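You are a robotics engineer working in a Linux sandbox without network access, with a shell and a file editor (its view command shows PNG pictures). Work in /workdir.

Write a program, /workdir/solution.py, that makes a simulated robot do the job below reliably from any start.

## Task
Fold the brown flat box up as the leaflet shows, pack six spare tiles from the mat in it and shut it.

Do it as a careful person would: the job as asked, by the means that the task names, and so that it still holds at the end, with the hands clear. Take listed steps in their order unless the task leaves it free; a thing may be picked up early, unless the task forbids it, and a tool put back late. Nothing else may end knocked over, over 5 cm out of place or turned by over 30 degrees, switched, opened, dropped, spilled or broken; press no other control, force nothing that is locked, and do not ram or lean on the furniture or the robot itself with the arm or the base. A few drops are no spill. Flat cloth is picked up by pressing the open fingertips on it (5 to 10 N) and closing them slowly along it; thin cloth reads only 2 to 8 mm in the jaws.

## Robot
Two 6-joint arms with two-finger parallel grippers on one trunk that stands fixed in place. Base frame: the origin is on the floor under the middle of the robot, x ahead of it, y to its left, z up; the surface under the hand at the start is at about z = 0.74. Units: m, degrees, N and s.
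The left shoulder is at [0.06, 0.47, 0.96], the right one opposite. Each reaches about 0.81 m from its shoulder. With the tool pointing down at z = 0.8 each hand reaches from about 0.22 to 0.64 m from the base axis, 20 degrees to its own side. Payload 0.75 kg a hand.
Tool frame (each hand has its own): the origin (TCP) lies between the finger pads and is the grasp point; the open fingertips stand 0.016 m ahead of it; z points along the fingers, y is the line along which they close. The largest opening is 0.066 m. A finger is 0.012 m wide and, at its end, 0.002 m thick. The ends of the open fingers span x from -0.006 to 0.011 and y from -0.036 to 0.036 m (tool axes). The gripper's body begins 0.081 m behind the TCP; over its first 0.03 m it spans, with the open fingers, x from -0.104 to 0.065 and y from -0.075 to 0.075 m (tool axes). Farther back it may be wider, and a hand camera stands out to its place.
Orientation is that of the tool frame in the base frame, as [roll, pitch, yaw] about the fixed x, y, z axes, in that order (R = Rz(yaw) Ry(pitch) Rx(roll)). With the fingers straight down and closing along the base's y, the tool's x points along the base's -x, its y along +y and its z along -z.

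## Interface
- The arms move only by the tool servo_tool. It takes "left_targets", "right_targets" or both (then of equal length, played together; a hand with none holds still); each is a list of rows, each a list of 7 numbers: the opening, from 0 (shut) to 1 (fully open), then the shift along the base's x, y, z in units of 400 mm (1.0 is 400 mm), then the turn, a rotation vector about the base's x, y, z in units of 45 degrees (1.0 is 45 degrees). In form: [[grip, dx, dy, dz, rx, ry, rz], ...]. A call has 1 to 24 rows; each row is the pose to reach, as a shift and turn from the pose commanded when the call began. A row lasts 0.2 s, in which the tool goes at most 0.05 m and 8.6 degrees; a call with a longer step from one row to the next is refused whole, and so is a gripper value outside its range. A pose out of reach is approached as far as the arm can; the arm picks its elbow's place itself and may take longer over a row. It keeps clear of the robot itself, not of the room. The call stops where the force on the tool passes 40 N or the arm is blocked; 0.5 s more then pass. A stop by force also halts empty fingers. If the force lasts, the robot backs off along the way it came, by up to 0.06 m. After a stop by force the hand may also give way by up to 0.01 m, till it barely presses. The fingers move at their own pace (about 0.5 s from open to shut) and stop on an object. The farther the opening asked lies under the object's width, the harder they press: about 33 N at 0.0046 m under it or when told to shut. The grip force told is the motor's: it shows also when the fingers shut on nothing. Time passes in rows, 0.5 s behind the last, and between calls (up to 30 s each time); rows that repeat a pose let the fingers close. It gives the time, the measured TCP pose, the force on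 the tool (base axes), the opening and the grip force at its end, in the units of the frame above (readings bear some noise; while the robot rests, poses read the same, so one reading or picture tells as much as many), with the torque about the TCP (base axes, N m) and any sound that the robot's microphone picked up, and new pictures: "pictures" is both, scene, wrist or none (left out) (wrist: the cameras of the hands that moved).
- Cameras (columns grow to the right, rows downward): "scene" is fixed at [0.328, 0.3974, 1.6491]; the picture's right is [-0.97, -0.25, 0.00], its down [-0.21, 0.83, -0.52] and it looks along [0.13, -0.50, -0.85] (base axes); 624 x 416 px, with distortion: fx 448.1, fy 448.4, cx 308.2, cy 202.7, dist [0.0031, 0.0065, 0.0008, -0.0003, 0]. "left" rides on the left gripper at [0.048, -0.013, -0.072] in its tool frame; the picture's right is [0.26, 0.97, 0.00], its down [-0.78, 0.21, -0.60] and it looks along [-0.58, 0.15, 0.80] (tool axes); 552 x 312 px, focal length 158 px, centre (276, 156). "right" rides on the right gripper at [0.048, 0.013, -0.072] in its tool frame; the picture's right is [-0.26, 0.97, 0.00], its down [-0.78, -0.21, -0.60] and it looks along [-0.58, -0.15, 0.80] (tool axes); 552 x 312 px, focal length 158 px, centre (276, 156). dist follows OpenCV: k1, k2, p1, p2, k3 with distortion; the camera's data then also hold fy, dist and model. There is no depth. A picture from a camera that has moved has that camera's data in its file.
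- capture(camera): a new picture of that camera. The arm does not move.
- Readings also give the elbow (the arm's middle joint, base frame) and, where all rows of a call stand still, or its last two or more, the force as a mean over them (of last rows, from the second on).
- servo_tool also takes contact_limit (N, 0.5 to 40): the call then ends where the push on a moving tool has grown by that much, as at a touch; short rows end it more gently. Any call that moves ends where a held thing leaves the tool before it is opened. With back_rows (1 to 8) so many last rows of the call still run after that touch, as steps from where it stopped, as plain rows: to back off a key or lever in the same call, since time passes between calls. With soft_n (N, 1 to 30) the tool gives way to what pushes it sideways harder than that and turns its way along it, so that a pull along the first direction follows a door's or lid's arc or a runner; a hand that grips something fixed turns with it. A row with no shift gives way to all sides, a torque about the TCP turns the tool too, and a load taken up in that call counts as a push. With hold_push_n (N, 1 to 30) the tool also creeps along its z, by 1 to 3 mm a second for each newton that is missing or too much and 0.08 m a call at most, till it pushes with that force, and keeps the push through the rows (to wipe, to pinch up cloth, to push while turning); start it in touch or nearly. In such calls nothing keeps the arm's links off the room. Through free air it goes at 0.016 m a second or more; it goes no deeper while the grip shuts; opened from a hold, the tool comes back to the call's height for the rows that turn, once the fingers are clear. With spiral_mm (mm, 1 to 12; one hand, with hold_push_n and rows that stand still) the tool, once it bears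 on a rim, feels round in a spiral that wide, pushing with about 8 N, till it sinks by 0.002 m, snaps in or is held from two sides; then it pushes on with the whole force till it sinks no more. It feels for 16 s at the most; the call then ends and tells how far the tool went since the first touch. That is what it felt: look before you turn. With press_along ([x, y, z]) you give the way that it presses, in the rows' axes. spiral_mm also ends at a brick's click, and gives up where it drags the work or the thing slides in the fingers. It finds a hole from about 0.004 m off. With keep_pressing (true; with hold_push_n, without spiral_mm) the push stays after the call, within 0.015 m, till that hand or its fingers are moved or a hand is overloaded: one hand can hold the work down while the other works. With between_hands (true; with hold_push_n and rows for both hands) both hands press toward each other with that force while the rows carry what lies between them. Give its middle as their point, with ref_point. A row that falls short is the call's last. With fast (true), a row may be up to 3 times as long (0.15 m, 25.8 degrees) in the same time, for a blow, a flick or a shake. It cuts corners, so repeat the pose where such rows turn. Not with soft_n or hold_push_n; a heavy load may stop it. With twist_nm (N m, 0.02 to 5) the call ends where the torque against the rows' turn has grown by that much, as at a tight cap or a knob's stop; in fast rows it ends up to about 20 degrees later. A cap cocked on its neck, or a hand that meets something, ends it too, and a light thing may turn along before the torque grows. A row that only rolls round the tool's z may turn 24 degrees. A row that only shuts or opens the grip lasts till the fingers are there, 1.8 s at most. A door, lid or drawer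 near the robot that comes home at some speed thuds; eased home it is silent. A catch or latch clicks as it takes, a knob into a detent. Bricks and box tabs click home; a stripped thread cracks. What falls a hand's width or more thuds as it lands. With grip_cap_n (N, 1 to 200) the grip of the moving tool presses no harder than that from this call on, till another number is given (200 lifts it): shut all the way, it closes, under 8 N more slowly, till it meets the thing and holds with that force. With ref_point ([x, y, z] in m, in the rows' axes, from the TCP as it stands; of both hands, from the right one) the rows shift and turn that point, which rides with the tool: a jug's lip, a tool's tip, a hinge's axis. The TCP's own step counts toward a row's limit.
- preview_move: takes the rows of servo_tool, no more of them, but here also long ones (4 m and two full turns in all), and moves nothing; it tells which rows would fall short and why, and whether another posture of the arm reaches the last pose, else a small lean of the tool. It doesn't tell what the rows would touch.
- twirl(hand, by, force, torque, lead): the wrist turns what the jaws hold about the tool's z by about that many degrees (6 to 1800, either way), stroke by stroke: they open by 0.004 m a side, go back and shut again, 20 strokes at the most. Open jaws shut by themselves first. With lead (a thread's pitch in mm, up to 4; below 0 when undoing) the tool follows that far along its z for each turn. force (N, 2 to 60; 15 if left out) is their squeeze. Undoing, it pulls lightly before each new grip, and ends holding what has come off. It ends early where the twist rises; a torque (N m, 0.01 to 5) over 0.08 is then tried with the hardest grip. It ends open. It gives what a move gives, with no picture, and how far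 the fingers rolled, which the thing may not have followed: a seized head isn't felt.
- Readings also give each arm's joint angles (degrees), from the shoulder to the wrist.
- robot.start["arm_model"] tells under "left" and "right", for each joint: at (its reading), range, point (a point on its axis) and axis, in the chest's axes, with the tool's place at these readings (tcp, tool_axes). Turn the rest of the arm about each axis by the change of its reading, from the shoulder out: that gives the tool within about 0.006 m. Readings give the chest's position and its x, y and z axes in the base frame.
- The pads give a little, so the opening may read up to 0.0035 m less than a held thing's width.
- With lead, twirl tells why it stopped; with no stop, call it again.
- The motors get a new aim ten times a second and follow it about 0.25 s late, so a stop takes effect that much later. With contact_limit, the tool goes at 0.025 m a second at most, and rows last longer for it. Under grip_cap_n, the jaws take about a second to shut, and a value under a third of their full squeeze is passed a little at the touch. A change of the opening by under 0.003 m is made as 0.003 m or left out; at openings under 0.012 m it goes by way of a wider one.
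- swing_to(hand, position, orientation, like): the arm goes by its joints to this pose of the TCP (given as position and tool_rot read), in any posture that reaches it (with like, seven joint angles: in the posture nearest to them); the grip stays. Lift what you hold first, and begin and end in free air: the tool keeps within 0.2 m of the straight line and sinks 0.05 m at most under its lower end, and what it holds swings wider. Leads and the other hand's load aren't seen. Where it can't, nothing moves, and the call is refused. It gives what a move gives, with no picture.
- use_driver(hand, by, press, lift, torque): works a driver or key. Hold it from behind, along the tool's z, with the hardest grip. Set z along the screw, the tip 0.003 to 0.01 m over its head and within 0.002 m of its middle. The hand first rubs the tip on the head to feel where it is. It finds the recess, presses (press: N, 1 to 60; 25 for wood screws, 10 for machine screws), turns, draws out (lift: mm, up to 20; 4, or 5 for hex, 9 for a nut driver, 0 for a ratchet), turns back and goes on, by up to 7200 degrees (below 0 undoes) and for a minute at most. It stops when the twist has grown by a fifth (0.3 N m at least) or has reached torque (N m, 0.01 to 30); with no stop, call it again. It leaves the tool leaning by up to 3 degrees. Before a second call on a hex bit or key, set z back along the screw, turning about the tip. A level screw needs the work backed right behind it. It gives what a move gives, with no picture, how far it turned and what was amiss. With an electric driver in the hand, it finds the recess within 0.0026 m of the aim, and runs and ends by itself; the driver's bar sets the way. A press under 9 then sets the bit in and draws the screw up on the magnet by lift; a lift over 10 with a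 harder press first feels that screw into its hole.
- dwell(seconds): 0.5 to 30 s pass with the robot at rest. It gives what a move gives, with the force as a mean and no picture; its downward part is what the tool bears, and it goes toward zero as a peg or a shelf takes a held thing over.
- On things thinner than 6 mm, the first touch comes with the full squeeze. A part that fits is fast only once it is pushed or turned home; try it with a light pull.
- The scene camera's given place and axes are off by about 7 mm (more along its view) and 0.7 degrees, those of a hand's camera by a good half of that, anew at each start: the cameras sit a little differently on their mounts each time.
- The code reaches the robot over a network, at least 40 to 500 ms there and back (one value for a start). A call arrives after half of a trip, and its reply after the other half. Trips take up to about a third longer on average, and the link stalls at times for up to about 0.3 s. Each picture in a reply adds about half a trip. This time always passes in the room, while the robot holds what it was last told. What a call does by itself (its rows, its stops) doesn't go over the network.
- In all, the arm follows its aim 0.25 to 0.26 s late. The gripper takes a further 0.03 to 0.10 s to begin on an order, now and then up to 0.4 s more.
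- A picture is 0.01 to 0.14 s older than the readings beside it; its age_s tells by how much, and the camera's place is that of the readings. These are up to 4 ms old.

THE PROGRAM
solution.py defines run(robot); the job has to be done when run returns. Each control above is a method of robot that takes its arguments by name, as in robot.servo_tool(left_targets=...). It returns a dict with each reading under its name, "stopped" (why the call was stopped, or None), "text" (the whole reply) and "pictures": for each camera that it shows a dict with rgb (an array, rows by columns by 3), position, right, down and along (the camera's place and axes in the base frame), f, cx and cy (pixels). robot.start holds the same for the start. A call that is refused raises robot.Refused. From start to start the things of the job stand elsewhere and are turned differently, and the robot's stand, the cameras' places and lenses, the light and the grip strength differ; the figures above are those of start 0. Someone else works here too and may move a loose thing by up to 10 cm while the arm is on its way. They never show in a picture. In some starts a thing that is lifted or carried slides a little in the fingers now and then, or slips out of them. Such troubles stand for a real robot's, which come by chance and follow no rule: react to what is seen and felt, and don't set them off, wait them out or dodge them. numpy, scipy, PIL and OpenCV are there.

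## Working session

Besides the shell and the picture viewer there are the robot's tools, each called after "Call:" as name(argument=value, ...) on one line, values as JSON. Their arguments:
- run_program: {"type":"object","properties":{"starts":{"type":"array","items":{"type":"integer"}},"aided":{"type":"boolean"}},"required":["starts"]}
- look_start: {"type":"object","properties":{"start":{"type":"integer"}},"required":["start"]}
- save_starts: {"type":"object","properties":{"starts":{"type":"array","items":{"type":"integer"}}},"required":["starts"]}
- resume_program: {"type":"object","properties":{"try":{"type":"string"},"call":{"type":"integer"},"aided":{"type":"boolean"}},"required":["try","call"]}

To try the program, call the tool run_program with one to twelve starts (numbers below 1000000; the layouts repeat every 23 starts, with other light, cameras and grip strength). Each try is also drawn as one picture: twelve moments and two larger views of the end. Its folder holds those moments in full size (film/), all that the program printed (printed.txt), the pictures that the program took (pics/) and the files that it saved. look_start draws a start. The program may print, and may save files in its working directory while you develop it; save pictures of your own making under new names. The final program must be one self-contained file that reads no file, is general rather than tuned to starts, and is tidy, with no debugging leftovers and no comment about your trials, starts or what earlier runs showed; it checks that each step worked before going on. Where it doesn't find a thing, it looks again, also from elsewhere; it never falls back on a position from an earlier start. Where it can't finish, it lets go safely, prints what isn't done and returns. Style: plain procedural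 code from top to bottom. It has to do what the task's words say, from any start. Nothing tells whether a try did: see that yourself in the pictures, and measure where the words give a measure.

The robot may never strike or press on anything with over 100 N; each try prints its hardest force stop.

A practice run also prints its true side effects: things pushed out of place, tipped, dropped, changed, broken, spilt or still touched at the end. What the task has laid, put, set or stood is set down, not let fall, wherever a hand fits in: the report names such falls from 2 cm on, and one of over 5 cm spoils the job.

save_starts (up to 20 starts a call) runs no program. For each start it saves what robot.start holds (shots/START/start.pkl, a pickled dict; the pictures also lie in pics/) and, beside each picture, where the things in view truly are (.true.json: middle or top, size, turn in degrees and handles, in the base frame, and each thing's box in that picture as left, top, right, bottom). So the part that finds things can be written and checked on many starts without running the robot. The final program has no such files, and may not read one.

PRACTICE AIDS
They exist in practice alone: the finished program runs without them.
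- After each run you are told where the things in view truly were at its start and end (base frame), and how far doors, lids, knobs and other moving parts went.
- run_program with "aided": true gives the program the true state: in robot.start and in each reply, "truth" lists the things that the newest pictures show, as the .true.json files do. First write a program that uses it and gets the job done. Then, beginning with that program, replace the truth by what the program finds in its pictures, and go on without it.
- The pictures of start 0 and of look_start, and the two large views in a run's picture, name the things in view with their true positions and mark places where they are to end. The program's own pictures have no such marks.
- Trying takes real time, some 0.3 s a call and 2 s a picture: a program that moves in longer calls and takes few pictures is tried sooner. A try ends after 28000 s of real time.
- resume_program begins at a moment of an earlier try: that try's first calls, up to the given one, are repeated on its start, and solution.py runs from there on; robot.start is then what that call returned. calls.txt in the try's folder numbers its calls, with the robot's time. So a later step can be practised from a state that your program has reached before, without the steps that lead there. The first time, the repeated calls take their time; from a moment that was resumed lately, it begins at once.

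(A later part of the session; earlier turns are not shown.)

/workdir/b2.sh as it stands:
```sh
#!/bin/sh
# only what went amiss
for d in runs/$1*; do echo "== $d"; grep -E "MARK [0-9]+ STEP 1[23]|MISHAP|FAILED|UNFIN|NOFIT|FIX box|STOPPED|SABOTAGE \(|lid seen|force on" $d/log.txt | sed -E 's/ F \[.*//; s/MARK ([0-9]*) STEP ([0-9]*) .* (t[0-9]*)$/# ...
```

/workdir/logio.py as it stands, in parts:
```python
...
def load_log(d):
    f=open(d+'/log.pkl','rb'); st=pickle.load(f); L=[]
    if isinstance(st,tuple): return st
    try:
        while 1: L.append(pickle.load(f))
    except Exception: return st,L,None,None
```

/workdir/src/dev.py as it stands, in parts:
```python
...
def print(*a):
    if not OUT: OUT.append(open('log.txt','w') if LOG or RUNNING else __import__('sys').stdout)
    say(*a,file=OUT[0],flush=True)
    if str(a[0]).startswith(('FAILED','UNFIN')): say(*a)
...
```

```bash
cd /workdir; ./b2.sh 101; for d in runs/101_*; do echo $d; grep -E " (squeezed|rocked) " $d/log.txt | cut -c1-150 | head -8; done; for d in runs/101_*; do echo $d $(grep -c " gripped " $d/log.txt) $(grep -c " slid " $d/log.txt); done; grep -n "def tilenote" -A16 src/dev.py
```

```text
== runs/101_start113
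STOPPED 95|#12@666|#13@904|1020 t1570 lid seen 89 86|1026 t1589 lid seen 90 86|
== runs/101_start407
#12@673|#13@938|1063 t1740 lid seen 90 88|1071 t1761 lid seen 90 88|
== runs/101_start409
#12@675|#13@946|NOFIT 989 (46, 0.3544991789664521)|1064 t1631 lid seen 90 87|1070 t1650 lid seen 91 86|
== runs/101_start410
STOPPED 49|#12@682|#13@929|1049 t1750 lid seen 90 87|1057 t1771 lid seen 91 87|
== runs/101_start411
#12@757|#13@1034|1158 t1841 lid seen 90 88|1165 t1862 lid seen 91 87|
== runs/101_start412
#12@632|#13@877|997 t1702 lid seen 92 85|1004 t1723 lid seen 91 86|
== runs/101_start413
#12@655|#13@948|1073 t1932 lid seen 90 88|1079 t1952 lid seen 91 86|
== runs/101_start414
#12@683|#13@962|1096 t1838 lid seen 90 88|1103 t1859 lid seen 90 88|
== runs/101_start415
MISHAP 572 out of reach|MISHAP 591 out of reach|#12@755|#13@1015|1133 t1784 lid seen 90 86|1140 t1804 lid seen 90 86|
== runs/101_start416
STOPPED 42|STOPPED 97|STOPPED 166|#12@809|MISHAP 867 (right hand): the held thing left the tool|#13@1139|1276 t2144 lid seen 91 85|1284 t2166 lid seen 90 87|
== runs/101_start417
STOPPED 119|#12@654|#13@933|1055 t1731 lid seen 90 90|1062 t1752 lid seen 90 89|
== runs/101_start418
MISHAP 541 out of reach|MISHAP 559 out of reach|#12@743|MISHAP 883 (right hand): the held thing left the tool|#13@1060|1191 t1787 lid seen 91 87|1199 t1807 lid seen 91 87|
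runs/101_start113
478 t721 squeezed F [ 2  3 11] gap 9.0/26 tip [ 53 -77   4] rim=73(86) inner=107(13) box[-6  0]-5 t0
runs/101_start407
462 t756 squeezed F [ 3  6 11] gap 14.3/23 tip [ 54 -76   4] rim=70(84) inner=103(20) box[0 1]-4 t0
runs/101_start409
488 t756 squeezed F [2 4 9] gap 8.6/29 tip [ 55 -76   4] rim=75(88) inner=105(14) box[0 0]-3 t0
runs/101_start410
494 t824 squeezed F [ 7 10 16] gap 23.6/19 tip [ 54 -72   4] rim=92(82) inner=68(27) box[2 8]-3 t0
500 t836 rocked F [-6 -3 13] gap 8.8/21 tip [ 54 -79   3] inner=108(27) rim=72(82) box[2 9]-2 t0
runs/101_start411
506 t801 squeezed F [ 4  9 12] gap 24.4/20 tip [ 54 -70   4] rim=93(89) inner=66(15) box[-5 -3]-4 t0
513 t814 rocked F [-5 -4 11] gap 8.9/18 tip [ 56 -79   3] inner=107(15) rim=73(89) box[-6  1]-2 t0
runs/101_start412
455 t768 squeezed F [ 1  5 11] gap 8.9/29 tip [ 55 -76   5] rim=76(85) inner=105(21) box[-5  1]-3 t0
runs/101_start413
471 t849 squeezed F [ 4  5 11] gap 8.5/27 tip [ 54 -76   4] rim=72(86) inner=108(21) box[-4  7]-2 t0
runs/101_start414
455 t775 squeezed F [ 4  8 14] gap 17.5/24 tip [ 53 -74   4] rim=74(90) inner=96(16) box[2 1]-5 t0
462 t788 rocked F [-7 -4 10] gap 8.5/25 tip [ 53 -79   3] inner=106(16) box[4 7]-1 t0
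runs/101_start415
514 t806 squeezed F [ 6 10 17] gap 25.4/20 tip [ 54 -71   5] inner=63(21) box[-6  0]-4 t0
521 t818 rocked F [-6 -3 11] gap 10.9/20 tip [ 55 -79   4] inner=107(21) rim=70(85) box[-6  5]-2 t0
523 t822 rocked F [-5 -3 11] gap 8.6/20 tip [ 56 -79   4] rim=74(85) box[-6  3]-1 t0
runs/101_start416
616 t1063 squeezed F [ 2  8 11] gap 19.8/19 tip [ 55 -73   5] rim=78(84) inner=90(20) box[-1 -1]-5 t0
runs/101_start417
480 t796 squeezed F [5 4 8] gap 8.4/27 tip [ 55 -74   3] rim=70(86) inner=110(22) box[4 7]-1 t0
runs/101_start418
483 t722 squeezed F [ 4  6 10] gap 8.8/19 tip [ 54 -75   4] rim=74(85) inner=106(21) box[-8 -2]-4 t0
runs/101_start113 12 0
runs/101_start407 12 0
runs/101_start409 12 0
runs/101_start410 12 0
runs/101_start411 12 0
runs/101_start412 12 0
runs/101_start413 13 0
runs/101_start414 13 0
runs/101_start415 12 0
runs/101_start416 13 0
runs/101_start417 12 0
runs/101_start418 13 0
101:def tilenote(rig):
102-    B=np.linalg.inv(box_pose(rig)); T=[(*apply(B,np.array(t['centre'])*1000).round().astype(int).tolist(),t.get('tilt')) for t in LOG[-1]['r'].get('truth',[]) if 'tile' in t['name']]
103-    print(rig.robot.n,' slot ',len(rig.packed),'seen',[(*apply(B,[*t[:2],0])[:2].round().astype(int).tolist(),*'U'*int(t[3]==UPSET)) for t in rig.tiles],'true',[t for t in T if abs(t[0])<150 and abs(t[1])<120]); mark(rig,None)
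104-def SABOTAGE(*a): pass
105-def SABOTAGE2(*a): pass
106-def look2(rig,cams=('scene',)):
107-    T={}
108-    for cam in cams:
109-        look(rig,cam); T.update({t['name']:t for t in LOG[-1]['r'].get('truth',[])})
110-    rig.reply={**rig.reply,'truth':list(T.values())}
```

```bash
cd /workdir; for d in runs/101_*; do echo $d; grep " slot " $d/log.txt | tail -1 | cut -c1-330; done; for s in 415 418; do echo == $s; grep -B7 -A3 "MISHAP.*reach" runs/101_start$s/log.txt | cut -c1-200; done
```

```text
runs/101_start113
904  slot  6 seen [(-59, -22), (58, -22), (-56, 41), (0, -23), (1, 39), (55, 39)] true [(62, 44, 12, 0), (-45, 46, 12, 0), (9, 44, 12, 0), (64, -18, 12, 0), (7, -17, 12, 0), (-50, -16, 12, 0)]
runs/101_start407
938  slot  6 seen [(55, -22), (-56, 39), (54, 40), (-59, -21), (0, 38), (-2, -22)] true [(55, 45, 12, 0), (-53, 44, 12, 0), (3, 45, 12, 0), (55, -15, 12, 0), (-1, -15, 12, 0), (-56, -14, 12, 0)]
runs/101_start409
946  slot  6 seen [(53, 40), (-59, -23), (59, -21), (-1, -21), (0, 38), (-55, 39)] true [(54, 46, 12, 0), (-52, 44, 12, 0), (-1, 45, 12, 0), (59, -15, 12, 0), (0, -14, 12, 0), (-56, -16, 12, 0)]
runs/101_start410
929  slot  6 seen [(56, -21), (53, 40), (-57, -21), (0, -20), (0, 39), (-55, 38)] true [(53, 43, 12, 0), (-52, 41, 12, 0), (-1, 43, 12, 0), (55, -18, 12, 0), (1, -17, 12, 0), (-55, -17, 12, 0)]
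runs/101_start411
1034  slot  6 seen [(55, -20), (54, 38), (-58, -21), (0, 39), (-56, 39), (-2, -21)] true [(61, 44, 12, 0), (-46, 45, 12, 0), (6, 45, 12, 0), (63, -14, 12, 0), (5, -15, 12, 0), (-49, -15, 12, 0)]
runs/101_start412
877  slot  6 seen [(54, -23), (54, 37), (-59, -22), (-56, 37), (0, 37), (-2, -22)] true [(60, 43, 12, 0), (-47, 43, 12, 0), (7, 43, 12, 0), (60, -17, 12, 0), (5, -16, 12, 0), (-51, -15, 12, 0)]
runs/101_start413
948  slot  6 seen [(58, -21), (56, 38), (-57, -22), (1, 37), (1, -23), (-54, 37)] true [(59, 39, 12, 0), (-50, 35, 12, 0), (3, 38, 12, 0), (61, -19, 12, 0), (5, -21, 12, 0), (-51, -21, 12, 0)]
runs/101_start414
962  slot  6 seen [(55, -22), (53, 38), (-58, 39), (-59, -22), (0, 36), (-2, -23)] true [(53, 45, 12, 0), (-55, 47, 12, 0), (0, 44, 12, 0), (55, -14, 12, 0), (-3, -14, 12, 0), (-57, -14, 12, 0)]
runs/101_start415
1015  slot  6 seen [(56, -21), (-57, -23), (-55, 36), (55, 36), (2, -22), (2, 38)] true [(58, 42, 12, 0), (-49, 41, 12, 0), (6, 43, 12, 0), (60, -15, 12, 0), (4, -16, 12, 0), (-52, -17, 12, 0)]
runs/101_start416
1139  slot  6 seen [(57, -22), (-58, -23), (-55, 35), (0, -22), (53, 40), (1, 37)] true [(53, 48, 12, 0), (-53, 42, 12, 0), (2, 45, 12, 0), (57, -13, 12, 0), (0, -13, 12, 0), (-56, -15, 12, 0)]
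runs/101_start417
933  slot  6 seen [(53, -24), (52, 39), (-59, -23), (-2, -22), (-2, 39), (-56, 37)] true [(51, 42, 12, 0), (-56, 41, 12, 0), (-4, 42, 12, 0), (52, -19, 12, 0), (-3, -18, 12, 0), (-59, -18, 12, 0)]
runs/101_start418
1060  slot  6 seen [(55, -22), (52, 38), (-2, -22), (-59, -22), (-1, 40), (-55, 36)] true [(58, 40, 12, 0), (-47, 39, 12, 0), (6, 42, 12, 0), (61, -20, 12, 0), (4, -19, 12, 0), (-51, -19, 12, 0)]
== 415
558 t885 tipped F [12 -4 26] gap 51.9/10 tip [103 185  10] wingR=27(10) box[-2 -1]+0 t0
559 t887 tipped F [ 9 -4 25] gap 51.1/9 tip [102 185  12] wingR=33(10) box[-2 -1]+0 t0
560 t888 lean F [13 -4 27] gap 48.8/8 tip [ 99 185  15] wingR=47(10) box[-2 -1]+0 t0
561 t890 lean F [11 -4 27] gap 45.6/7 tip [ 96 185  18] wingR=61(10) box[-2 -1]+0 t0
562 t891 lean F [13 -4 28] gap 42.5/8 tip [ 93 185  20] wingR=73(10) box[-2 -1]+0 t0
563 t892 lean F [14 -3 29] gap 42.5/8 tip [ 92 185  19]  box[-2 -1]+0 t0
  call 572 right hand out of reach, approached as far as the arm can: row 1 (row 1: the arm would meet the robot's body; short by 0.009 m and 3.0 degrees)
MISHAP 572 a move was cut short: out of reach
  call 574 right hand out of reach, approached as far as the arm can: row 1 (row 1: the arm would meet the robot's body; short by 0.012 m and 1.0 degrees)
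  call 591 right hand out of reach, approached as far as the arm can: row 4 (row 4: the arm would meet the robot's body; short by 0.009 m and 0.0 degrees)
MISHAP 591 a move was cut short: out of reach
  call 593 right hand out of reach, approached as far as the arm can: row 1 (row 1: the arm would meet the robot's body; short by 0.005 m and 2.0 degrees)
607 t957 measured wingR 32 (1 looks) F [-2  2 -2] gap 65.9/0 tip [226 151  67] wingR=37(32) box[-3 -3]-1 t0
617 t971 shut F [-3 -1 17] gap 45.2/5 tip [ 96 186   3] wingR=47(32) box[-2 -4]+0 t0
== 418
528 t797 tipped F [11 -4 27] gap 50.7/12 tip [104 185   9] wingR=26(10) box[-5 -2]-1 t0
529 t798 tipped F [12 -4 26] gap 50.0/10 tip [103 185  11] wingR=33(10) box[-5 -2]-1 t0
530 t800 lean F [14 -3 28] gap 47.6/8 tip [100 185  14] wingR=46(10) box[-4 -2]-1 t0
531 t802 lean F [15 -5 29] gap 44.9/8 tip [ 97 185  17] wingR=60(10) box[-4 -2]-1 t0
532 t803 lean F [13 -5 28] gap 41.8/8 tip [ 93 185  19] wingR=72(10) box[-4 -2]-1 t0
533 t804 lean F [15 -6 29] gap 41.8/7 tip [ 93 185  19]  box[-4 -2]-1 t0
  call 541 right hand out of reach, approached as far as the arm can: row 4 (row 4: the arm would meet the robot's body; short by 0.003 m and 0.0 degrees)
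MISHAP 541 a move was cut short: out of reach
  call 543 right hand out of reach, approached as far as the arm can: row 1 (row 1: the arm would meet the robot's body; short by 0.007 m and 2.0 degrees)
  call 559 right hand out of reach, approached as far as the arm can: row 4 (row 4: the arm would meet the robot's body; short by 0.008 m and 0.0 degrees)
MISHAP 559 a move was cut short: out of reach
  call 561 right hand out of reach, approached as far as the arm can: row 1 (row 1: the arm would meet the robot's body; short by 0.006 m and 2.0 degrees)
581 t869 measured wingR 34 (2 looks) F [-4  2 -1] gap 65.6/0 tip [155 113 108] wingR=36(34) box[-4 -1]-1 t0
589 t883 shut F [ 3 -2 14] gap 47.3/7 tip [100 184   2]  box[-4 -2]-1 t0
```

```bash
cd /workdir; for s in 113 410 416 417; do echo == $s; grep -B6 -A2 "STOPPED" runs/101_start$s/log.txt | cut -c1-220; done; sed -n 295,316p src/c_job.py
```

```text
== 113
90 t132 lean F [ 7  6 22] gap 16.0/7 tip [89  0  8] sideR=127(76) box[-4  0]+0 t0
91 t134 lean F [ 8  7 23] gap 13.7/8 tip [87  0  9] sideR=135(76) box[-4  0]+0 t0
92 t136 lean F [ 9  8 24] gap 12.5/8 tip [86  0 10] bearR=-4(0) fearR=-4(0) box[-4  0]+0 t0
93 t137 lean F [11  7 25] gap 9.7/8 tip [86  0 10] sideR=139(76) bearR=-9(0) fearR=-9(0) box[-4  0]+0 t0
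94 t138 lean F [11  8 26] gap 9.7/7 tip [86 -1 10]  box[-4  0]+0 t0
  call 95 stopped in row 4 (right hand): the force on the tool passed its limit at 40 N (the readings are from after the stop); the commanded pose is now the measured one
   STOPPED 95
102 t150 measured sideR 80 (1 looks) F [ 0 -2  0] gap 65.9/0 tip [157 -98  69] sideR=81(80) box[ 0 -1]+0 t0
MARK 102 STEP 2 raising the left side t150
== 410
44 t71 tipped F [10  3 24] gap 45.6/0 tip [113   2   9] sideR=2(10) box[-1 10]+1 t0
45 t72 tipped F [13  4 27] gap 44.4/0 tip [111   1  11]  box[-1 10]+1 t0
46 t74 lean F [ 6  1 20] gap 31.2/0 tip [105   2  11]  box[-1 10]+1 t0
47 t75 lean F [ 9  2 21] gap 16.8/0 tip [98  2  9]  box[-2 10]+1 t0
48 t77 lean F [11  2 24] gap 6.0/0 tip [93  2  6]  box[-2 10]+1 t0
  call 49 stopped in row 3 (right hand): the force on the tool passed its limit at 40 N (the readings are from after the stop); the commanded pose is now the measured one
   STOPPED 49
58 t93 measured sideR 6 (2 looks) F [-4 -2 -2] gap 66.0/0 tip [170 -89 109] sideR=2(6) box[-2  9]+1 t0
64 t103 shut F [ 8 -1 17] gap 55.6/9 tip [117   0   2] sideR=2(10) box[-4  9]+1 t0
== 416
MARK 0 STEP 0 finding the blank t0
MARK 18 STEP 1 raising the right side t22
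shift 0
29 t44 dragged F [-1 -1 -3] gap 66.1/0 tip [-1 -5 72]  box[ 2 -6]-1 t0
  call 42 stopped in row 2 (right hand): the force on the tool passed its limit at 40 N (the readings are from after the stop); the commanded pose is now the measured one
   STOPPED 42
55 t83 measured sideR 4 (3 looks) F [ 1 -1 -1] gap 65.7/0 tip [ 149 -101  109] sideR=0(4) box[ 4 -3]+0 t0
64 t97 shut F [ 7 -6 23] gap 53.6/6 tip [117  -2   2] sideR=0(10) box[ 4 -3]+0 t0
--
74 t119 lean F [11 -7 24] gap 0.0/0 tip [87  1  5]  box[8 3]+0 t0
84 t136 measured sideR 1 (2 looks) F [1 0 1] gap 66.1/0 tip [116 -79  69]  box[ 5 -3]+0 t0
93 t154 shut F [14 -3 24] gap 61.2/7 tip [120  -1   2] sideR=1(10) box[ 4 -4]+0 t0
95 t156 tipped F [ 8 -3 25] gap 55.5/17 tip [117  -1   5] sideR=7(10) box[ 4 -5]+0 t0
96 t158 tipped F [10 -4 28] gap 54.7/16 tip [116   0   7] sideR=12(10) box[ 4 -4]+0 t0
  call 97 stopped in row 4 (right hand): the force on the tool passed its limit at 40 N (the readings are from after the stop); the commanded pose is now the measured one
   STOPPED 97
106 t174 measured sideR 1 (2 looks) F [ 2 -2  0] gap 65.7/0 tip [ 122 -111   68] sideR=2(1) box[ 4 -5]-1 t0
114 t191 shut F [ 6 -5 25] gap 56.6/7 tip [116  -2   2] sideR=2(10) box[ 3 -4]-1 t0
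--
161 t275 lean F [ 8 -4 21] gap 16.7/7 tip [89 -1  7] sideR=126(79) box[ 4 -3]+0 t0
162 t277 lean F [11 -6 26] gap 14.1/7 tip [86  0  8] sideR=136(79) box[ 4 -3]+0 t0
163 t278 lean F [11 -7 27] gap 12.5/7 tip [85  0 10] sideR=138(79) bearR=-8(0) fearR=-8(0) box[ 5 -3]+0 t0
164 t280 lean F [12 -6 26] gap 9.9/8 tip [84  1 10] sideR=142(79) bearR=-16(0) fearR=-16(0) box[ 5 -2]+0 t0
165 t281 lean F [12 -5 29] gap 9.9/8 tip [84  1 10]  box[ 5 -2]+0 t0
  call 166 stopped in row 2 (right hand): the force on the tool passed its limit at 40 N (the readings are from after the stop); the commanded pose is now the measured one
   STOPPED 166
175 t298 measured sideR 83 (2 looks) F [ 0 -1  2] gap 66.1/0 tip [ 115 -113   68] fearR=-5(0) sideR=83(83) bearR=-5(0) box[ 4 -4]-1 t0
MARK 175 STEP 2 raising the left side t298
== 417
114 t196 tipped F [-12  -2  23] gap 55.3/12 tip [-113    2    8] sideL=17(10) box[-2  6]-1 t0
115 t198 tipped F [-14   0  22] gap 54.6/13 tip [-112    2   10] sideL=23(10) box[-2  6]-1 t0
116 t200 tipped F [-11   0  24] gap 54.2/12 tip [-111    2   11] sideL=28(10) box[-2  6]-1 t0
117 t202 lean F [-12  -1  24] gap 52.5/9 tip [-108    2   16] sideL=40(10) box[-3  7]-1 t0
118 t204 lean F [-7  1 20] gap 48.6/8 tip [-106    1   19] sideL=49(10) box[-3  6]-1 t0
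  call 119 stopped in row 5 (right hand): the force on the tool passed its limit at 40 N (the readings are from after the stop); the commanded pose is now the measured one
   STOPPED 119
125 t216 measured sideL 26 (1 looks) F [-8  1 -1] gap 65.8/0 tip [-113  110   69] sideL=24(26) box[-2  6]+0 t0
135 t235 shut F [-2  0 21] gap 56.3/8 tip [-110    0    4]  box[-2  7]+0 t0
    """Sets the fingertips down on either side of a hinge and shuts them on the flap's edge."""
    tool.push, tool.press, wide = np.array([0, 0, -10.0]), 18, min(FULL_GAP, span + 12)
    lever(rig, tool, [(axis, wide, wide)], grip_cap_n=9)
    lever(rig, tool, [(axis, span, span - 3), (axis, span, span - 9)])
    note(rig, 'right', 'shut')  #dev


def leave_edge(rig, tool, axis):
    tool.push = np.array([0, 0, -1.0])
    lever(rig, tool, [(axis, rig.arms['right'].gap, rig.arms['right'].grip), (axis - 4, FULL_GAP, FULL_GAP)], (6, 4))
    go(rig, 'right', tool.hinge @ across(-tool.inset, 7, 92, tool.stance[0], FULL_GAP))


def level_axis(span):
    """The lean at which one fingertip is on the card and the other just touches the table."""
    return 89.6 - np.degrees(THICK / span)


def break_crease(rig, tool, axis, clamp):
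    """Keeps the edge clamped and tips it up, a little at a time, past the point where the crease gives. Returns the lean reached."""
    arm, tool.press = rig.arms['right'], 26
    tool.push += [0, 0, -6]
```

```bash
cd /workdir; grep -n "def crowding" -B32 -A62 src/b_rig.py; grep -l "robot's body" runs/09[5-9]*/log.txt runs/1*/log.txt; grep -l "robot's body" runs/09[78]*/calls.txt
```

```text
485-        step = difference(B, A)
486-        count = int(max(np.linalg.norm(step[:3]) / 40, np.linalg.norm(step[3:]) / 10)) + 1
487-        for k in range(1, count + 1):
488-            if worst > 3:
489-                return worst
490-            T = moved(A, step * k / count)
491-            new, miss = inverse(arm, T, q)
492-            hull = apply(T, HULL)
493-            miss = max(miss, 1 + np.minimum(PLATFORM[0] - hull[:, 0], PLATFORM[1] - hull[:, 2]).max() / 15)
494-            room = np.minimum(new - arm.limits[:, 0], arm.limits[:, 1] - new)
495-            whirl = np.abs(new - q)[3:].max() / max(np.linalg.norm(step[3:]) / count, np.linalg.norm(step[:3]) / count / 4, 1)
496-            worst, q = max(worst, miss, (6 / (room + 0.1)).max(), whirl / 5), new
497-    return worst
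498-
499-
500-# ---------------------------------------------------------------- ways through free air
501-FINGER = np.array([2, 12, 24, 38, 54, 72.0])
502-BODY = np.array([(0, y, -100, 28) for y in (-52, -25, 0, 25, 52)] + [(-45, 0, -105, 28), (-78, 0, -105, 28), (48, 0, -85, 22), (0, 0, -145, 42), (0, 0, -190, 42)])
503-DETOURS = ((0, 0), (0, 45), (45, 0), (45, 55), (0, 110), (80, 120), (40, 190))
504-LEAFLET_X = 640.0
505-ROOM = 22.0
506-
507-
508-def arm_balls(arm, q, gap):
509-    """Balls that cover the hand and the forearm: rows of x, y, z and radius."""
510-    T, _, points = forward(arm, q)
511-    fingers = [np.c_[2.8 - 0.07 * FINGER, side * (gap / 2 + 0.5 + 0.23 * np.minimum(FINGER, 45)), 16 - FINGER, 4.5 + 0.28 * FINGER] for side in (-1, 1)]
512-    hand = np.vstack(fingers + [BODY])
513-    forearm = np.linspace(apply(T, [0, 0, -190]), points[2], 5)[1:]
514-    return np.vstack([np.c_[apply(T, hand[:, :3]), hand[:, 3]], np.c_[forearm, [45] * 4]])
515-
516-
517:def crowding(rig, hand, path, gap):
518-    """How much a path of joint angles comes too near the box, the table, the leaflet, the platform or the other arm."""
519-    if not len(path):
520-        return 0.0
521-    balls = np.array([arm_balls(rig.arms[hand], q, gap) for q in path])
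522-    p, other = balls[..., :3], HANDS[hand == 'left']
523-    apart = [p[..., 2] - TABLE - 22, np.maximum(p[..., 0] - PLATFORM[0] + 20, p[..., 2] - PLATFORM[1] + 10), np.maximum(LEAFLET_X + ROOM - p[..., 0], p[..., 2] - 1100)]
524-    for ball in arm_balls(rig.arms[other], true_joints(rig, other), rig.arms[other].gap):
525-        apart.append(np.linalg.norm(p - ball[:3], axis=-1) - ball[3])
526-    for name, T in panel_frames(fold_angles(rig)).items():
527-        local, corners = apply(np.linalg.inv(box_pose(rig) @ T), p), np.array(PANELS[name][3], float)
528-        ways = np.roll(corners, -1, 0) - corners
529-        outward = ways[:, ::-1] * (1, -1) / np.linalg.norm(ways, axis=1)[:, None]
530-        beside = (local[..., :2] @ outward.T - (corners * outward).sum(1)).max(-1)
531-        apart.append(np.hypot(np.maximum(beside, 0), local[..., 2]))
532-    return float((np.maximum(0, ROOM - (np.min(apart, 0) - balls[..., 3]).min(1)) ** 2).sum())
533-
534-
535-def by_joints(a, b):
536-    return np.linspace(a, b, int(np.ceil(np.abs((b - a) / [4, 4, 4, 6, 6, 7]).max())) + 1)[1:]
537-
538-
539-def detours(rig, hand, q, gap):
540-    """Straight ways out from a posture, back along the tool and up: each as (cost, joint angles on the way)."""
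541-    arm = rig.arms[hand]
542-    T, ways = forward(arm, q)[0], []
543-    for back, rise in DETOURS:
544-        path, miss, corners = [q], 0, np.cumsum([[0, 0, 0], -back * T[:3, 2], [0, 0, rise]], 0)
545-        for a, b in zip(corners, corners[1:]):
546-            for shift in np.linspace(a, b, int(np.ceil(np.linalg.norm(b - a) / 18)) + 1)[1:]:
547-                new, off = inverse(arm, moved(T, shift), path[-1])
548-                miss = max(miss, off, np.abs(new - path[-1]).max() / 5)
549-                path.append(new)
550-        if miss < 4:
551-            ways.append((len(path) + 0.2 * crowding(rig, hand, path[1:], gap), path))
552-    return ways
553-
554-
555-def travel(rig, hand, T, gap=None):
556-    """Goes to a pose by the shortest way that keeps clear of things."""
557-    arm, error = rig.arms[hand], joint_error(rig, hand)
558-    gap = arm.grip if gap is None else gap
559-    if np.abs(difference(T, aimed_pose(rig, hand))).max() < 6:
560-        return go(rig, hand, T, gap) if gap != arm.grip else None
561-    goal, miss = posture(arm, T)
562-    if miss > 8:
563-        raise Unfinished('the %s hand cannot reach the work' % hand)
564-    ins = detours(rig, hand, goal, gap)
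565-    plans = [(a + b + len(by_joints(out[-1], into[-1])), out, into) for a, out in detours(rig, hand, arm.aim + error, arm.gap) for b, into in ins]
566-    best = (np.inf,)
567-    for cost, out, into in sorted(plans, key=lambda plan: plan[0]):
568-        if cost < best[0]:
569-            middle = by_joints(out[-1], into[-1])
570-            cost += 0.2 * crowding(rig, hand, middle[:-1], gap)
571-            if cost < best[0]:
572-                best = cost, [(q, arm.grip) for q in out[1:]] + [(q, gap) for q in (*middle, *into[-2::-1], goal)]
573-    play(rig, {hand: [(q - error, opening) for q, opening in best[1]]})
574-    settle(rig, hand, T)
runs/095_start100/log.txt
runs/100_start403/log.txt
runs/101_start415/log.txt
runs/101_start418/log.txt
```

```bash
cd /workdir; sed -n 566,576p runs/101_start415/calls.txt | cut -c1-300; cat logio.py; python3 - <<'E'
from logio import load_log
import numpy as np
np.set_printoptions(precision=3,suppress=True,linewidth=200)
for s,rng in ((415,range(566,576)),(415,range(586,594)),(418,range(536,545)),(418,range(554,563))):
    L=load_log('runs/101_start%d'%s)
    for n in rng:
        e=L[n]; r=e['r']
        print(s,n,e.get('name'),r.get('right_position'),r.get('right_tool_rot'),r.get('right_joint angles'),r.get('right_elbow'),'OUT' if 'out of reach' in r.get('text','') else '')
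    print()
E
```

```text
566 898.0 s servo_tool
567 901.0 s servo_tool
568 901.9 s servo_tool
569 902.7 s servo_tool
570 902.8 s capture
571 905.9 s servo_tool
572 906.7 s servo_tool
573 908.1 s servo_tool
574 909.0 s servo_tool
575 911.5 s servo_tool
576 912.3 s servo_tool
import pickle
def load_log(d):
    f=open(d+'/log.pkl','rb'); st=pickle.load(f); L=[]
    if isinstance(st,tuple): return st
    try:
        while 1: L.append(pickle.load(f))
    except Exception: return st,L,None,NoneTraceback (most recent call last):
  File "<stdin>", line 7, in <module>
IndexError: tuple index out of range
```

```bash
cd /workdir; grep -n "^HULL\|^PLATFORM" src/b_rig.py; python3 - <<'E'
from logio import load_log
import numpy as np
np.set_printoptions(precision=3,suppress=True,linewidth=200)
for s,rng in ((415,range(566,576)),(415,range(586,594)),(418,range(536,545)),(418,range(554,563))):
    L=load_log('runs/101_start%d'%s)[1]
    for n in rng:
        e=L[n]; r=e['r']
        print(s,n+1,e.get('name'),r.get('right_position'),r.get('right_tool_rot'),r.get('right_joint angles'),r.get('right_elbow'),'OUT' if 'out of reach' in r.get('text','') else '')
    print()
E
grep -B3 "robot's body" runs/100_start403/log.txt | cut -c1-200; sed -n 405,484p src/b_rig.py
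```

```text
16:PLATFORM = (180.0, 840.0)
17:HULL = np.array([(x * w, y * h, z) for x in (-1, 1) for y in (-1, 1) for w, h, z in ((5, 36, 16), (22, 56, -25), (22, 62, -70), (35, 75, -100), (40, 40, -190))]
415 567 servo_tool [0.2835, -0.4801, 0.8637] [-179.6, 0.0, 122.9] [-2.3, -10.6, 0.0, 143.0, -0.3, 48.0, 55.0] [0.0627, -0.4701, 1.266] 
415 568 servo_tool [0.2815, -0.4819, 0.8618] [-178.6, -0.3, 123.4] [-2.6, -10.0, 0.0, 142.9, -0.7, 48.4, 54.4] [0.0669, -0.4701, 1.266] 
415 569 servo_tool [0.2844, -0.4826, 0.8642] [-179.4, 0.1, 123.4] [-2.9, -10.4, 0.0, 142.7, -0.6, 48.1, 54.1] [0.0639, -0.4701, 1.2659] 
415 570 capture None None None None 
415 571 servo_tool [0.2173, -0.4831, 0.8649] [-179.9, 0.5, 123.3] [-4.2, -25.1, 0.0, 155.0, -0.6, 49.9, 52.8] [-0.013, -0.465, 1.2569] 
415 572 servo_tool [0.217, -0.4832, 0.8648] [-179.9, 0.5, 123.2] [-4.3, -25.1, 0.0, 155.0, -0.6, 49.9, 52.8] [-0.013, -0.465, 1.2569] OUT
415 573 servo_tool [0.2164, -0.4832, 0.8645] [-179.8, 0.5, 123.2] [-4.3, -25.2, 0.0, 155.1, -0.6, 49.9, 52.8] [-0.013, -0.465, 1.2569] 
415 574 servo_tool [0.2163, -0.4832, 0.8644] [-179.8, 0.5, 123.2] [-4.3, -25.2, 0.0, 155.1, -0.6, 49.9, 52.8] [-0.0141, -0.4649, 1.257] OUT
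415 575 servo_tool [0.2942, -0.4068, 0.9422] [179.8, -1.3, 177.1] [14.7, -16.3, 0.0, 130.5, 0.6, 67.0, 17.3] [0.034, -0.4768, 1.2649] 
415 576 servo_tool [0.297, -0.4035, 0.95] [-179.4, 0.0, 177.9] [16.1, -16.9, 0.0, 129.4, -0.6, 67.7, 18.4] [0.031, -0.478, 1.2639] 

415 587 servo_tool [0.2801, -0.4863, 0.8646] [-179.5, 0.3, 123.3] [-3.7, -11.4, 0.0, 143.5, -0.7, 48.1, 53.4] [0.0589, -0.4698, 1.266] 
415 588 servo_tool [0.2773, -0.4869, 0.861] [-178.4, -0.4, 123.3] [-3.9, -10.4, 0.0, 143.6, -0.7, 48.4, 53.2] [0.0641, -0.47, 1.266] 
415 589 servo_tool [0.278, -0.4875, 0.8637] [-179.2, 0.1, 123.4] [-4.0, -11.3, 0.0, 143.8, -0.8, 48.1, 53.0] [0.0599, -0.47, 1.2661] 
415 590 capture None None None None 
415 591 servo_tool [0.2173, -0.4876, 0.8658] [-179.8, 0.4, 123.6] [-5.8, -25.1, 0.0, 154.7, -0.5, 50.3, 50.9] [-0.013, -0.463, 1.2571] OUT
415 592 servo_tool [0.2168, -0.4876, 0.8657] [-179.8, 0.4, 123.5] [-5.8, -25.1, 0.0, 154.8, -0.5, 50.3, 50.9] [-0.013, -0.463, 1.2571] 
415 593 servo_tool [0.2166, -0.4875, 0.8657] [-179.8, 0.4, 123.5] [-5.8, -25.1, 0.0, 154.8, -0.5, 50.3, 50.9] [-0.013, -0.463, 1.2571] OUT
415 594 servo_tool [0.2949, -0.4059, 0.9422] [-180.0, -0.3, 177.5] [15.2, -16.7, 0.0, 130.8, 0.1, 66.2, 17.5] [0.0322, -0.478, 1.264] 

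418 537 servo_tool [0.2786, -0.4817, 0.8636] [-179.5, -1.2, 125.2] [-3.6, -10.9, 0.0, 143.4, 0.9, 48.7, 50.5] [0.0619, -0.4699, 1.2661] 
418 538 servo_tool [0.2793, -0.4815, 0.8611] [-178.7, -1.9, 125.2] [-3.6, -9.7, 0.0, 142.8, 0.9, 49.1, 50.5] [0.0681, -0.4712, 1.2662] 
418 539 servo_tool [0.2823, -0.4807, 0.8644] [-179.2, -1.3, 125.2] [-3.2, -10.2, 0.0, 142.4, 0.7, 49.2, 51.1] [0.0659, -0.47, 1.2659] 
418 540 capture None None None None 
418 541 servo_tool [0.2162, -0.4791, 0.8667] [-179.5, -1.0, 125.6] [-3.8, -24.8, 0.0, 154.3, 0.6, 51.5, 50.1] [-0.0109, -0.4649, 1.257] OUT
418 542 servo_tool [0.215, -0.4787, 0.8667] [-179.5, -1.0, 125.6] [-3.8, -24.9, 0.0, 154.4, 0.6, 51.6, 50.1] [-0.012, -0.465, 1.2571] 
418 543 servo_tool [0.2148, -0.4787, 0.8666] [-179.4, -1.0, 125.6] [-3.8, -25.0, 0.0, 154.5, 0.6, 51.6, 50.1] [-0.012, -0.465, 1.2571] OUT
418 544 servo_tool [0.2919, -0.4069, 0.9449] [178.5, -1.6, 179.5] [13.7, -17.0, 0.0, 130.5, 2.0, 67.7, 13.5] [0.0298, -0.4772, 1.2641] 
418 545 servo_tool [0.2927, -0.402, 0.9487] [179.6, -1.8, 179.5] [15.6, -16.5, 0.0, 129.3, 0.9, 68.9, 15.7] [0.033, -0.4779, 1.265] 

418 555 servo_tool [0.2776, -0.4845, 0.8669] [-179.4, -0.9, 125.1] [-4.1, -11.7, 0.0, 143.3, 0.5, 49.5, 50.3] [0.0581, -0.4699, 1.2659] 
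418 556 servo_tool [0.2729, -0.4828, 0.8617] [-178.5, -1.6, 125.3] [-3.8, -10.9, 0.0, 143.9, 0.5, 49.2, 50.6] [0.062, -0.4701, 1.266] 
418 557 servo_tool [0.2744, -0.4829, 0.8621] [-179.1, -1.5, 124.9] [-4.0, -11.1, 0.0, 143.9, 0.8, 48.8, 50.5] [0.0609, -0.4701, 1.2661] 
418 558 capture None None None None 
418 559 servo_tool [0.2166, -0.4815, 0.8646] [-179.5, -1.2, 124.7] [-5.0, -23.9, 0.0, 154.3, 0.8, 50.9, 49.7] [-0.007, -0.4641, 1.258] OUT
418 560 servo_tool [0.2161, -0.4814, 0.8645] [-179.4, -1.3, 124.7] [-5.0, -24.0, 0.0, 154.4, 0.8, 50.9, 49.7] [-0.007, -0.4641, 1.258] 
418 561 servo_tool [0.2161, -0.4813, 0.8642] [-179.4, -1.3, 124.7] [-5.0, -24.0, 0.0, 154.4, 0.8, 50.9, 49.7] [-0.007, -0.4641, 1.258] OUT
418 562 servo_tool [0.2158, -0.4813, 0.8641] [-179.4, -1.3, 124.7] [-5.0, -24.0, 0.0, 154.4, 0.8, 50.9, 49.7] [-0.007, -0.4641, 1.258] 
418 563 servo_tool [0.2157, -0.4813, 0.864] [-179.4, -1.3, 124.7] [-5.0, -24.0, 0.0, 154.4, 0.8, 50.9, 49.7] [-0.007, -0.4641, 1.258] 

500 t751 lean F [11 -1 25] gap 45.0/7 tip [ 95 187  17] wingR=59(10) box[ 0 -1]+0 t0
501 t753 lean F [13 -2 26] gap 41.9/10 tip [ 92 187  19] wingR=71(10) box[ 0 -1]+0 t0
502 t754 lean F [13 -1 28] gap 41.9/9 tip [ 92 187  19]  box[ 0 -1]+0 t0
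  call 510 right hand out of reach, approached as far as the arm can: row 6 (row 6: the arm would meet the robot's body; short by 0.008 m and 0.0 degrees)
MISHAP 510 a move was cut short: out of reach
  call 512 right hand out of reach, approached as far as the arm can: row 1 (row 1: the arm would meet the robot's body; short by 0.007 m and 1.0 degrees)
    arm.trail = arm.trail + gain @ (difference(arm.command, T) - H @ arm.trail)
    arm.trail_cov = arm.trail_cov - gain @ H @ arm.trail_cov + np.diag(np.isin(np.arange(24), CHANCE) * 0.04 ** 2)
    arm.aim = arm.q


def play(rig, paths, rest=0, push={}, **options):
    """Plays rows of (motor angles to reach, opening), commanding ahead by each joint's friction and sag."""
    rows = {}
    for hand, path in paths.items():
        arm = rig.arms[hand]
        rows[hand] = []
        for q, gap in path:
            arm.lag = np.clip(arm.lag + (q - arm.aim) / 0.08, -1, 1)
            arm.aim = q
            T, H = trail_terms(arm, q)
            ahead = H @ arm.trail
            if hand in push:
                force, at = push[hand]
                give = bent(T, H[:, CHANCE], unit(force), at)
                parts = unit(force) @ H[:3, CHANCE] * arm.trail[:6]
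                ahead += give * (np.linalg.norm(force) + (np.abs(parts).sum() - parts @ arm.lag) / (give[:3] @ unit(force)))
            rows[hand].append((moved(T, ahead), gap))
    count = len(rows[hand])
    fine = {hand: [] for hand in rows}
    for k in range(count):
        last = {hand: fine[hand][-1] if k else (rig.arms[hand].command, rig.arms[hand].grip) for hand in rows}
        steps = {hand: difference(rows[hand][k][0], last[hand][0]) for hand in rows}
        parts = int(max(np.ceil(max(np.linalg.norm(d[:3]) / (7 if push else 45), np.linalg.norm(d[3:]) / 8, 1)) for d in steps.values()))
        for hand in rows:
            fine[hand] += [(moved(last[hand][0], steps[hand] * (j + 1) / parts), rows[hand][k][1]) for j in range(parts)]
    send(rig, {hand: steps + steps[-1:] * rest for hand, steps in fine.items()}, **options)


def joint_error(rig, hand):
    return true_joints(rig, hand) - rig.arms[hand].q


def aimed_pose(rig, hand):
    return forward(rig.arms[hand], rig.arms[hand].aim + joint_error(rig, hand))[0]


def glide(rig, keys, pace=(15, 5), **options):
    """Moves the hands on straight lines through keys: for each hand a list of (true pose, opening or None)."""
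    now = {hand: (aimed_pose(rig, hand), rig.arms[hand].grip, rig.arms[hand].aim + joint_error(rig, hand)) for hand in keys}
    paths = {hand: [] for hand in keys}
    for k in range(len(next(iter(keys.values())))):
        steps = {hand: difference(keys[hand][k][0], now[hand][0]) for hand in keys}
        count = int(max(np.ceil(max(np.linalg.norm(d[:3]) / pace[0], np.linalg.norm(d[3:]) / pace[1], 1)) for d in steps.values()))
        for hand in keys:
            (T, gap, q), (goal, new_gap) = now[hand], keys[hand][k]
            new_gap = gap if new_gap is None else new_gap
            for j in range(1, count + 1):
                q, miss = inverse(rig.arms[hand], moved(T, steps[hand] * j / count), q)
                if miss > 8:
                    raise Unfinished('the %s hand cannot reach the work' % hand)
                paths[hand].append((q - joint_error(rig, hand), gap + (new_gap - gap) * j / count))
            now[hand] = goal, new_gap, q
    play(rig, paths, **options)


def go(rig, hand, T, gap=None, **options):
    glide(rig, {hand: [(T, gap)]}, **options)


def settle(rig, hand, T, within=1.2, rounds=2):
    """In free air: corrects the command till the tool is truly at this pose."""
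    arm = rig.arms[hand]
    for _ in range(rounds):
        learn_trail(arm)
        miss = difference(T, true_pose(rig, hand))
        if np.linalg.norm(miss[:3]) < within and np.linalg.norm(miss[3:]) < 0.6 * within:
            break
        go(rig, hand, T)


def strain(arm, poses, q=None):
    """How ill a path suits the arm: 0 is easy, 1 is barely possible."""
    q, miss = posture(arm, poses[0]) if q is None else inverse(arm, poses[0], q)
    worst = miss
    for A, B in zip(poses[:1] + poses, poses):
```

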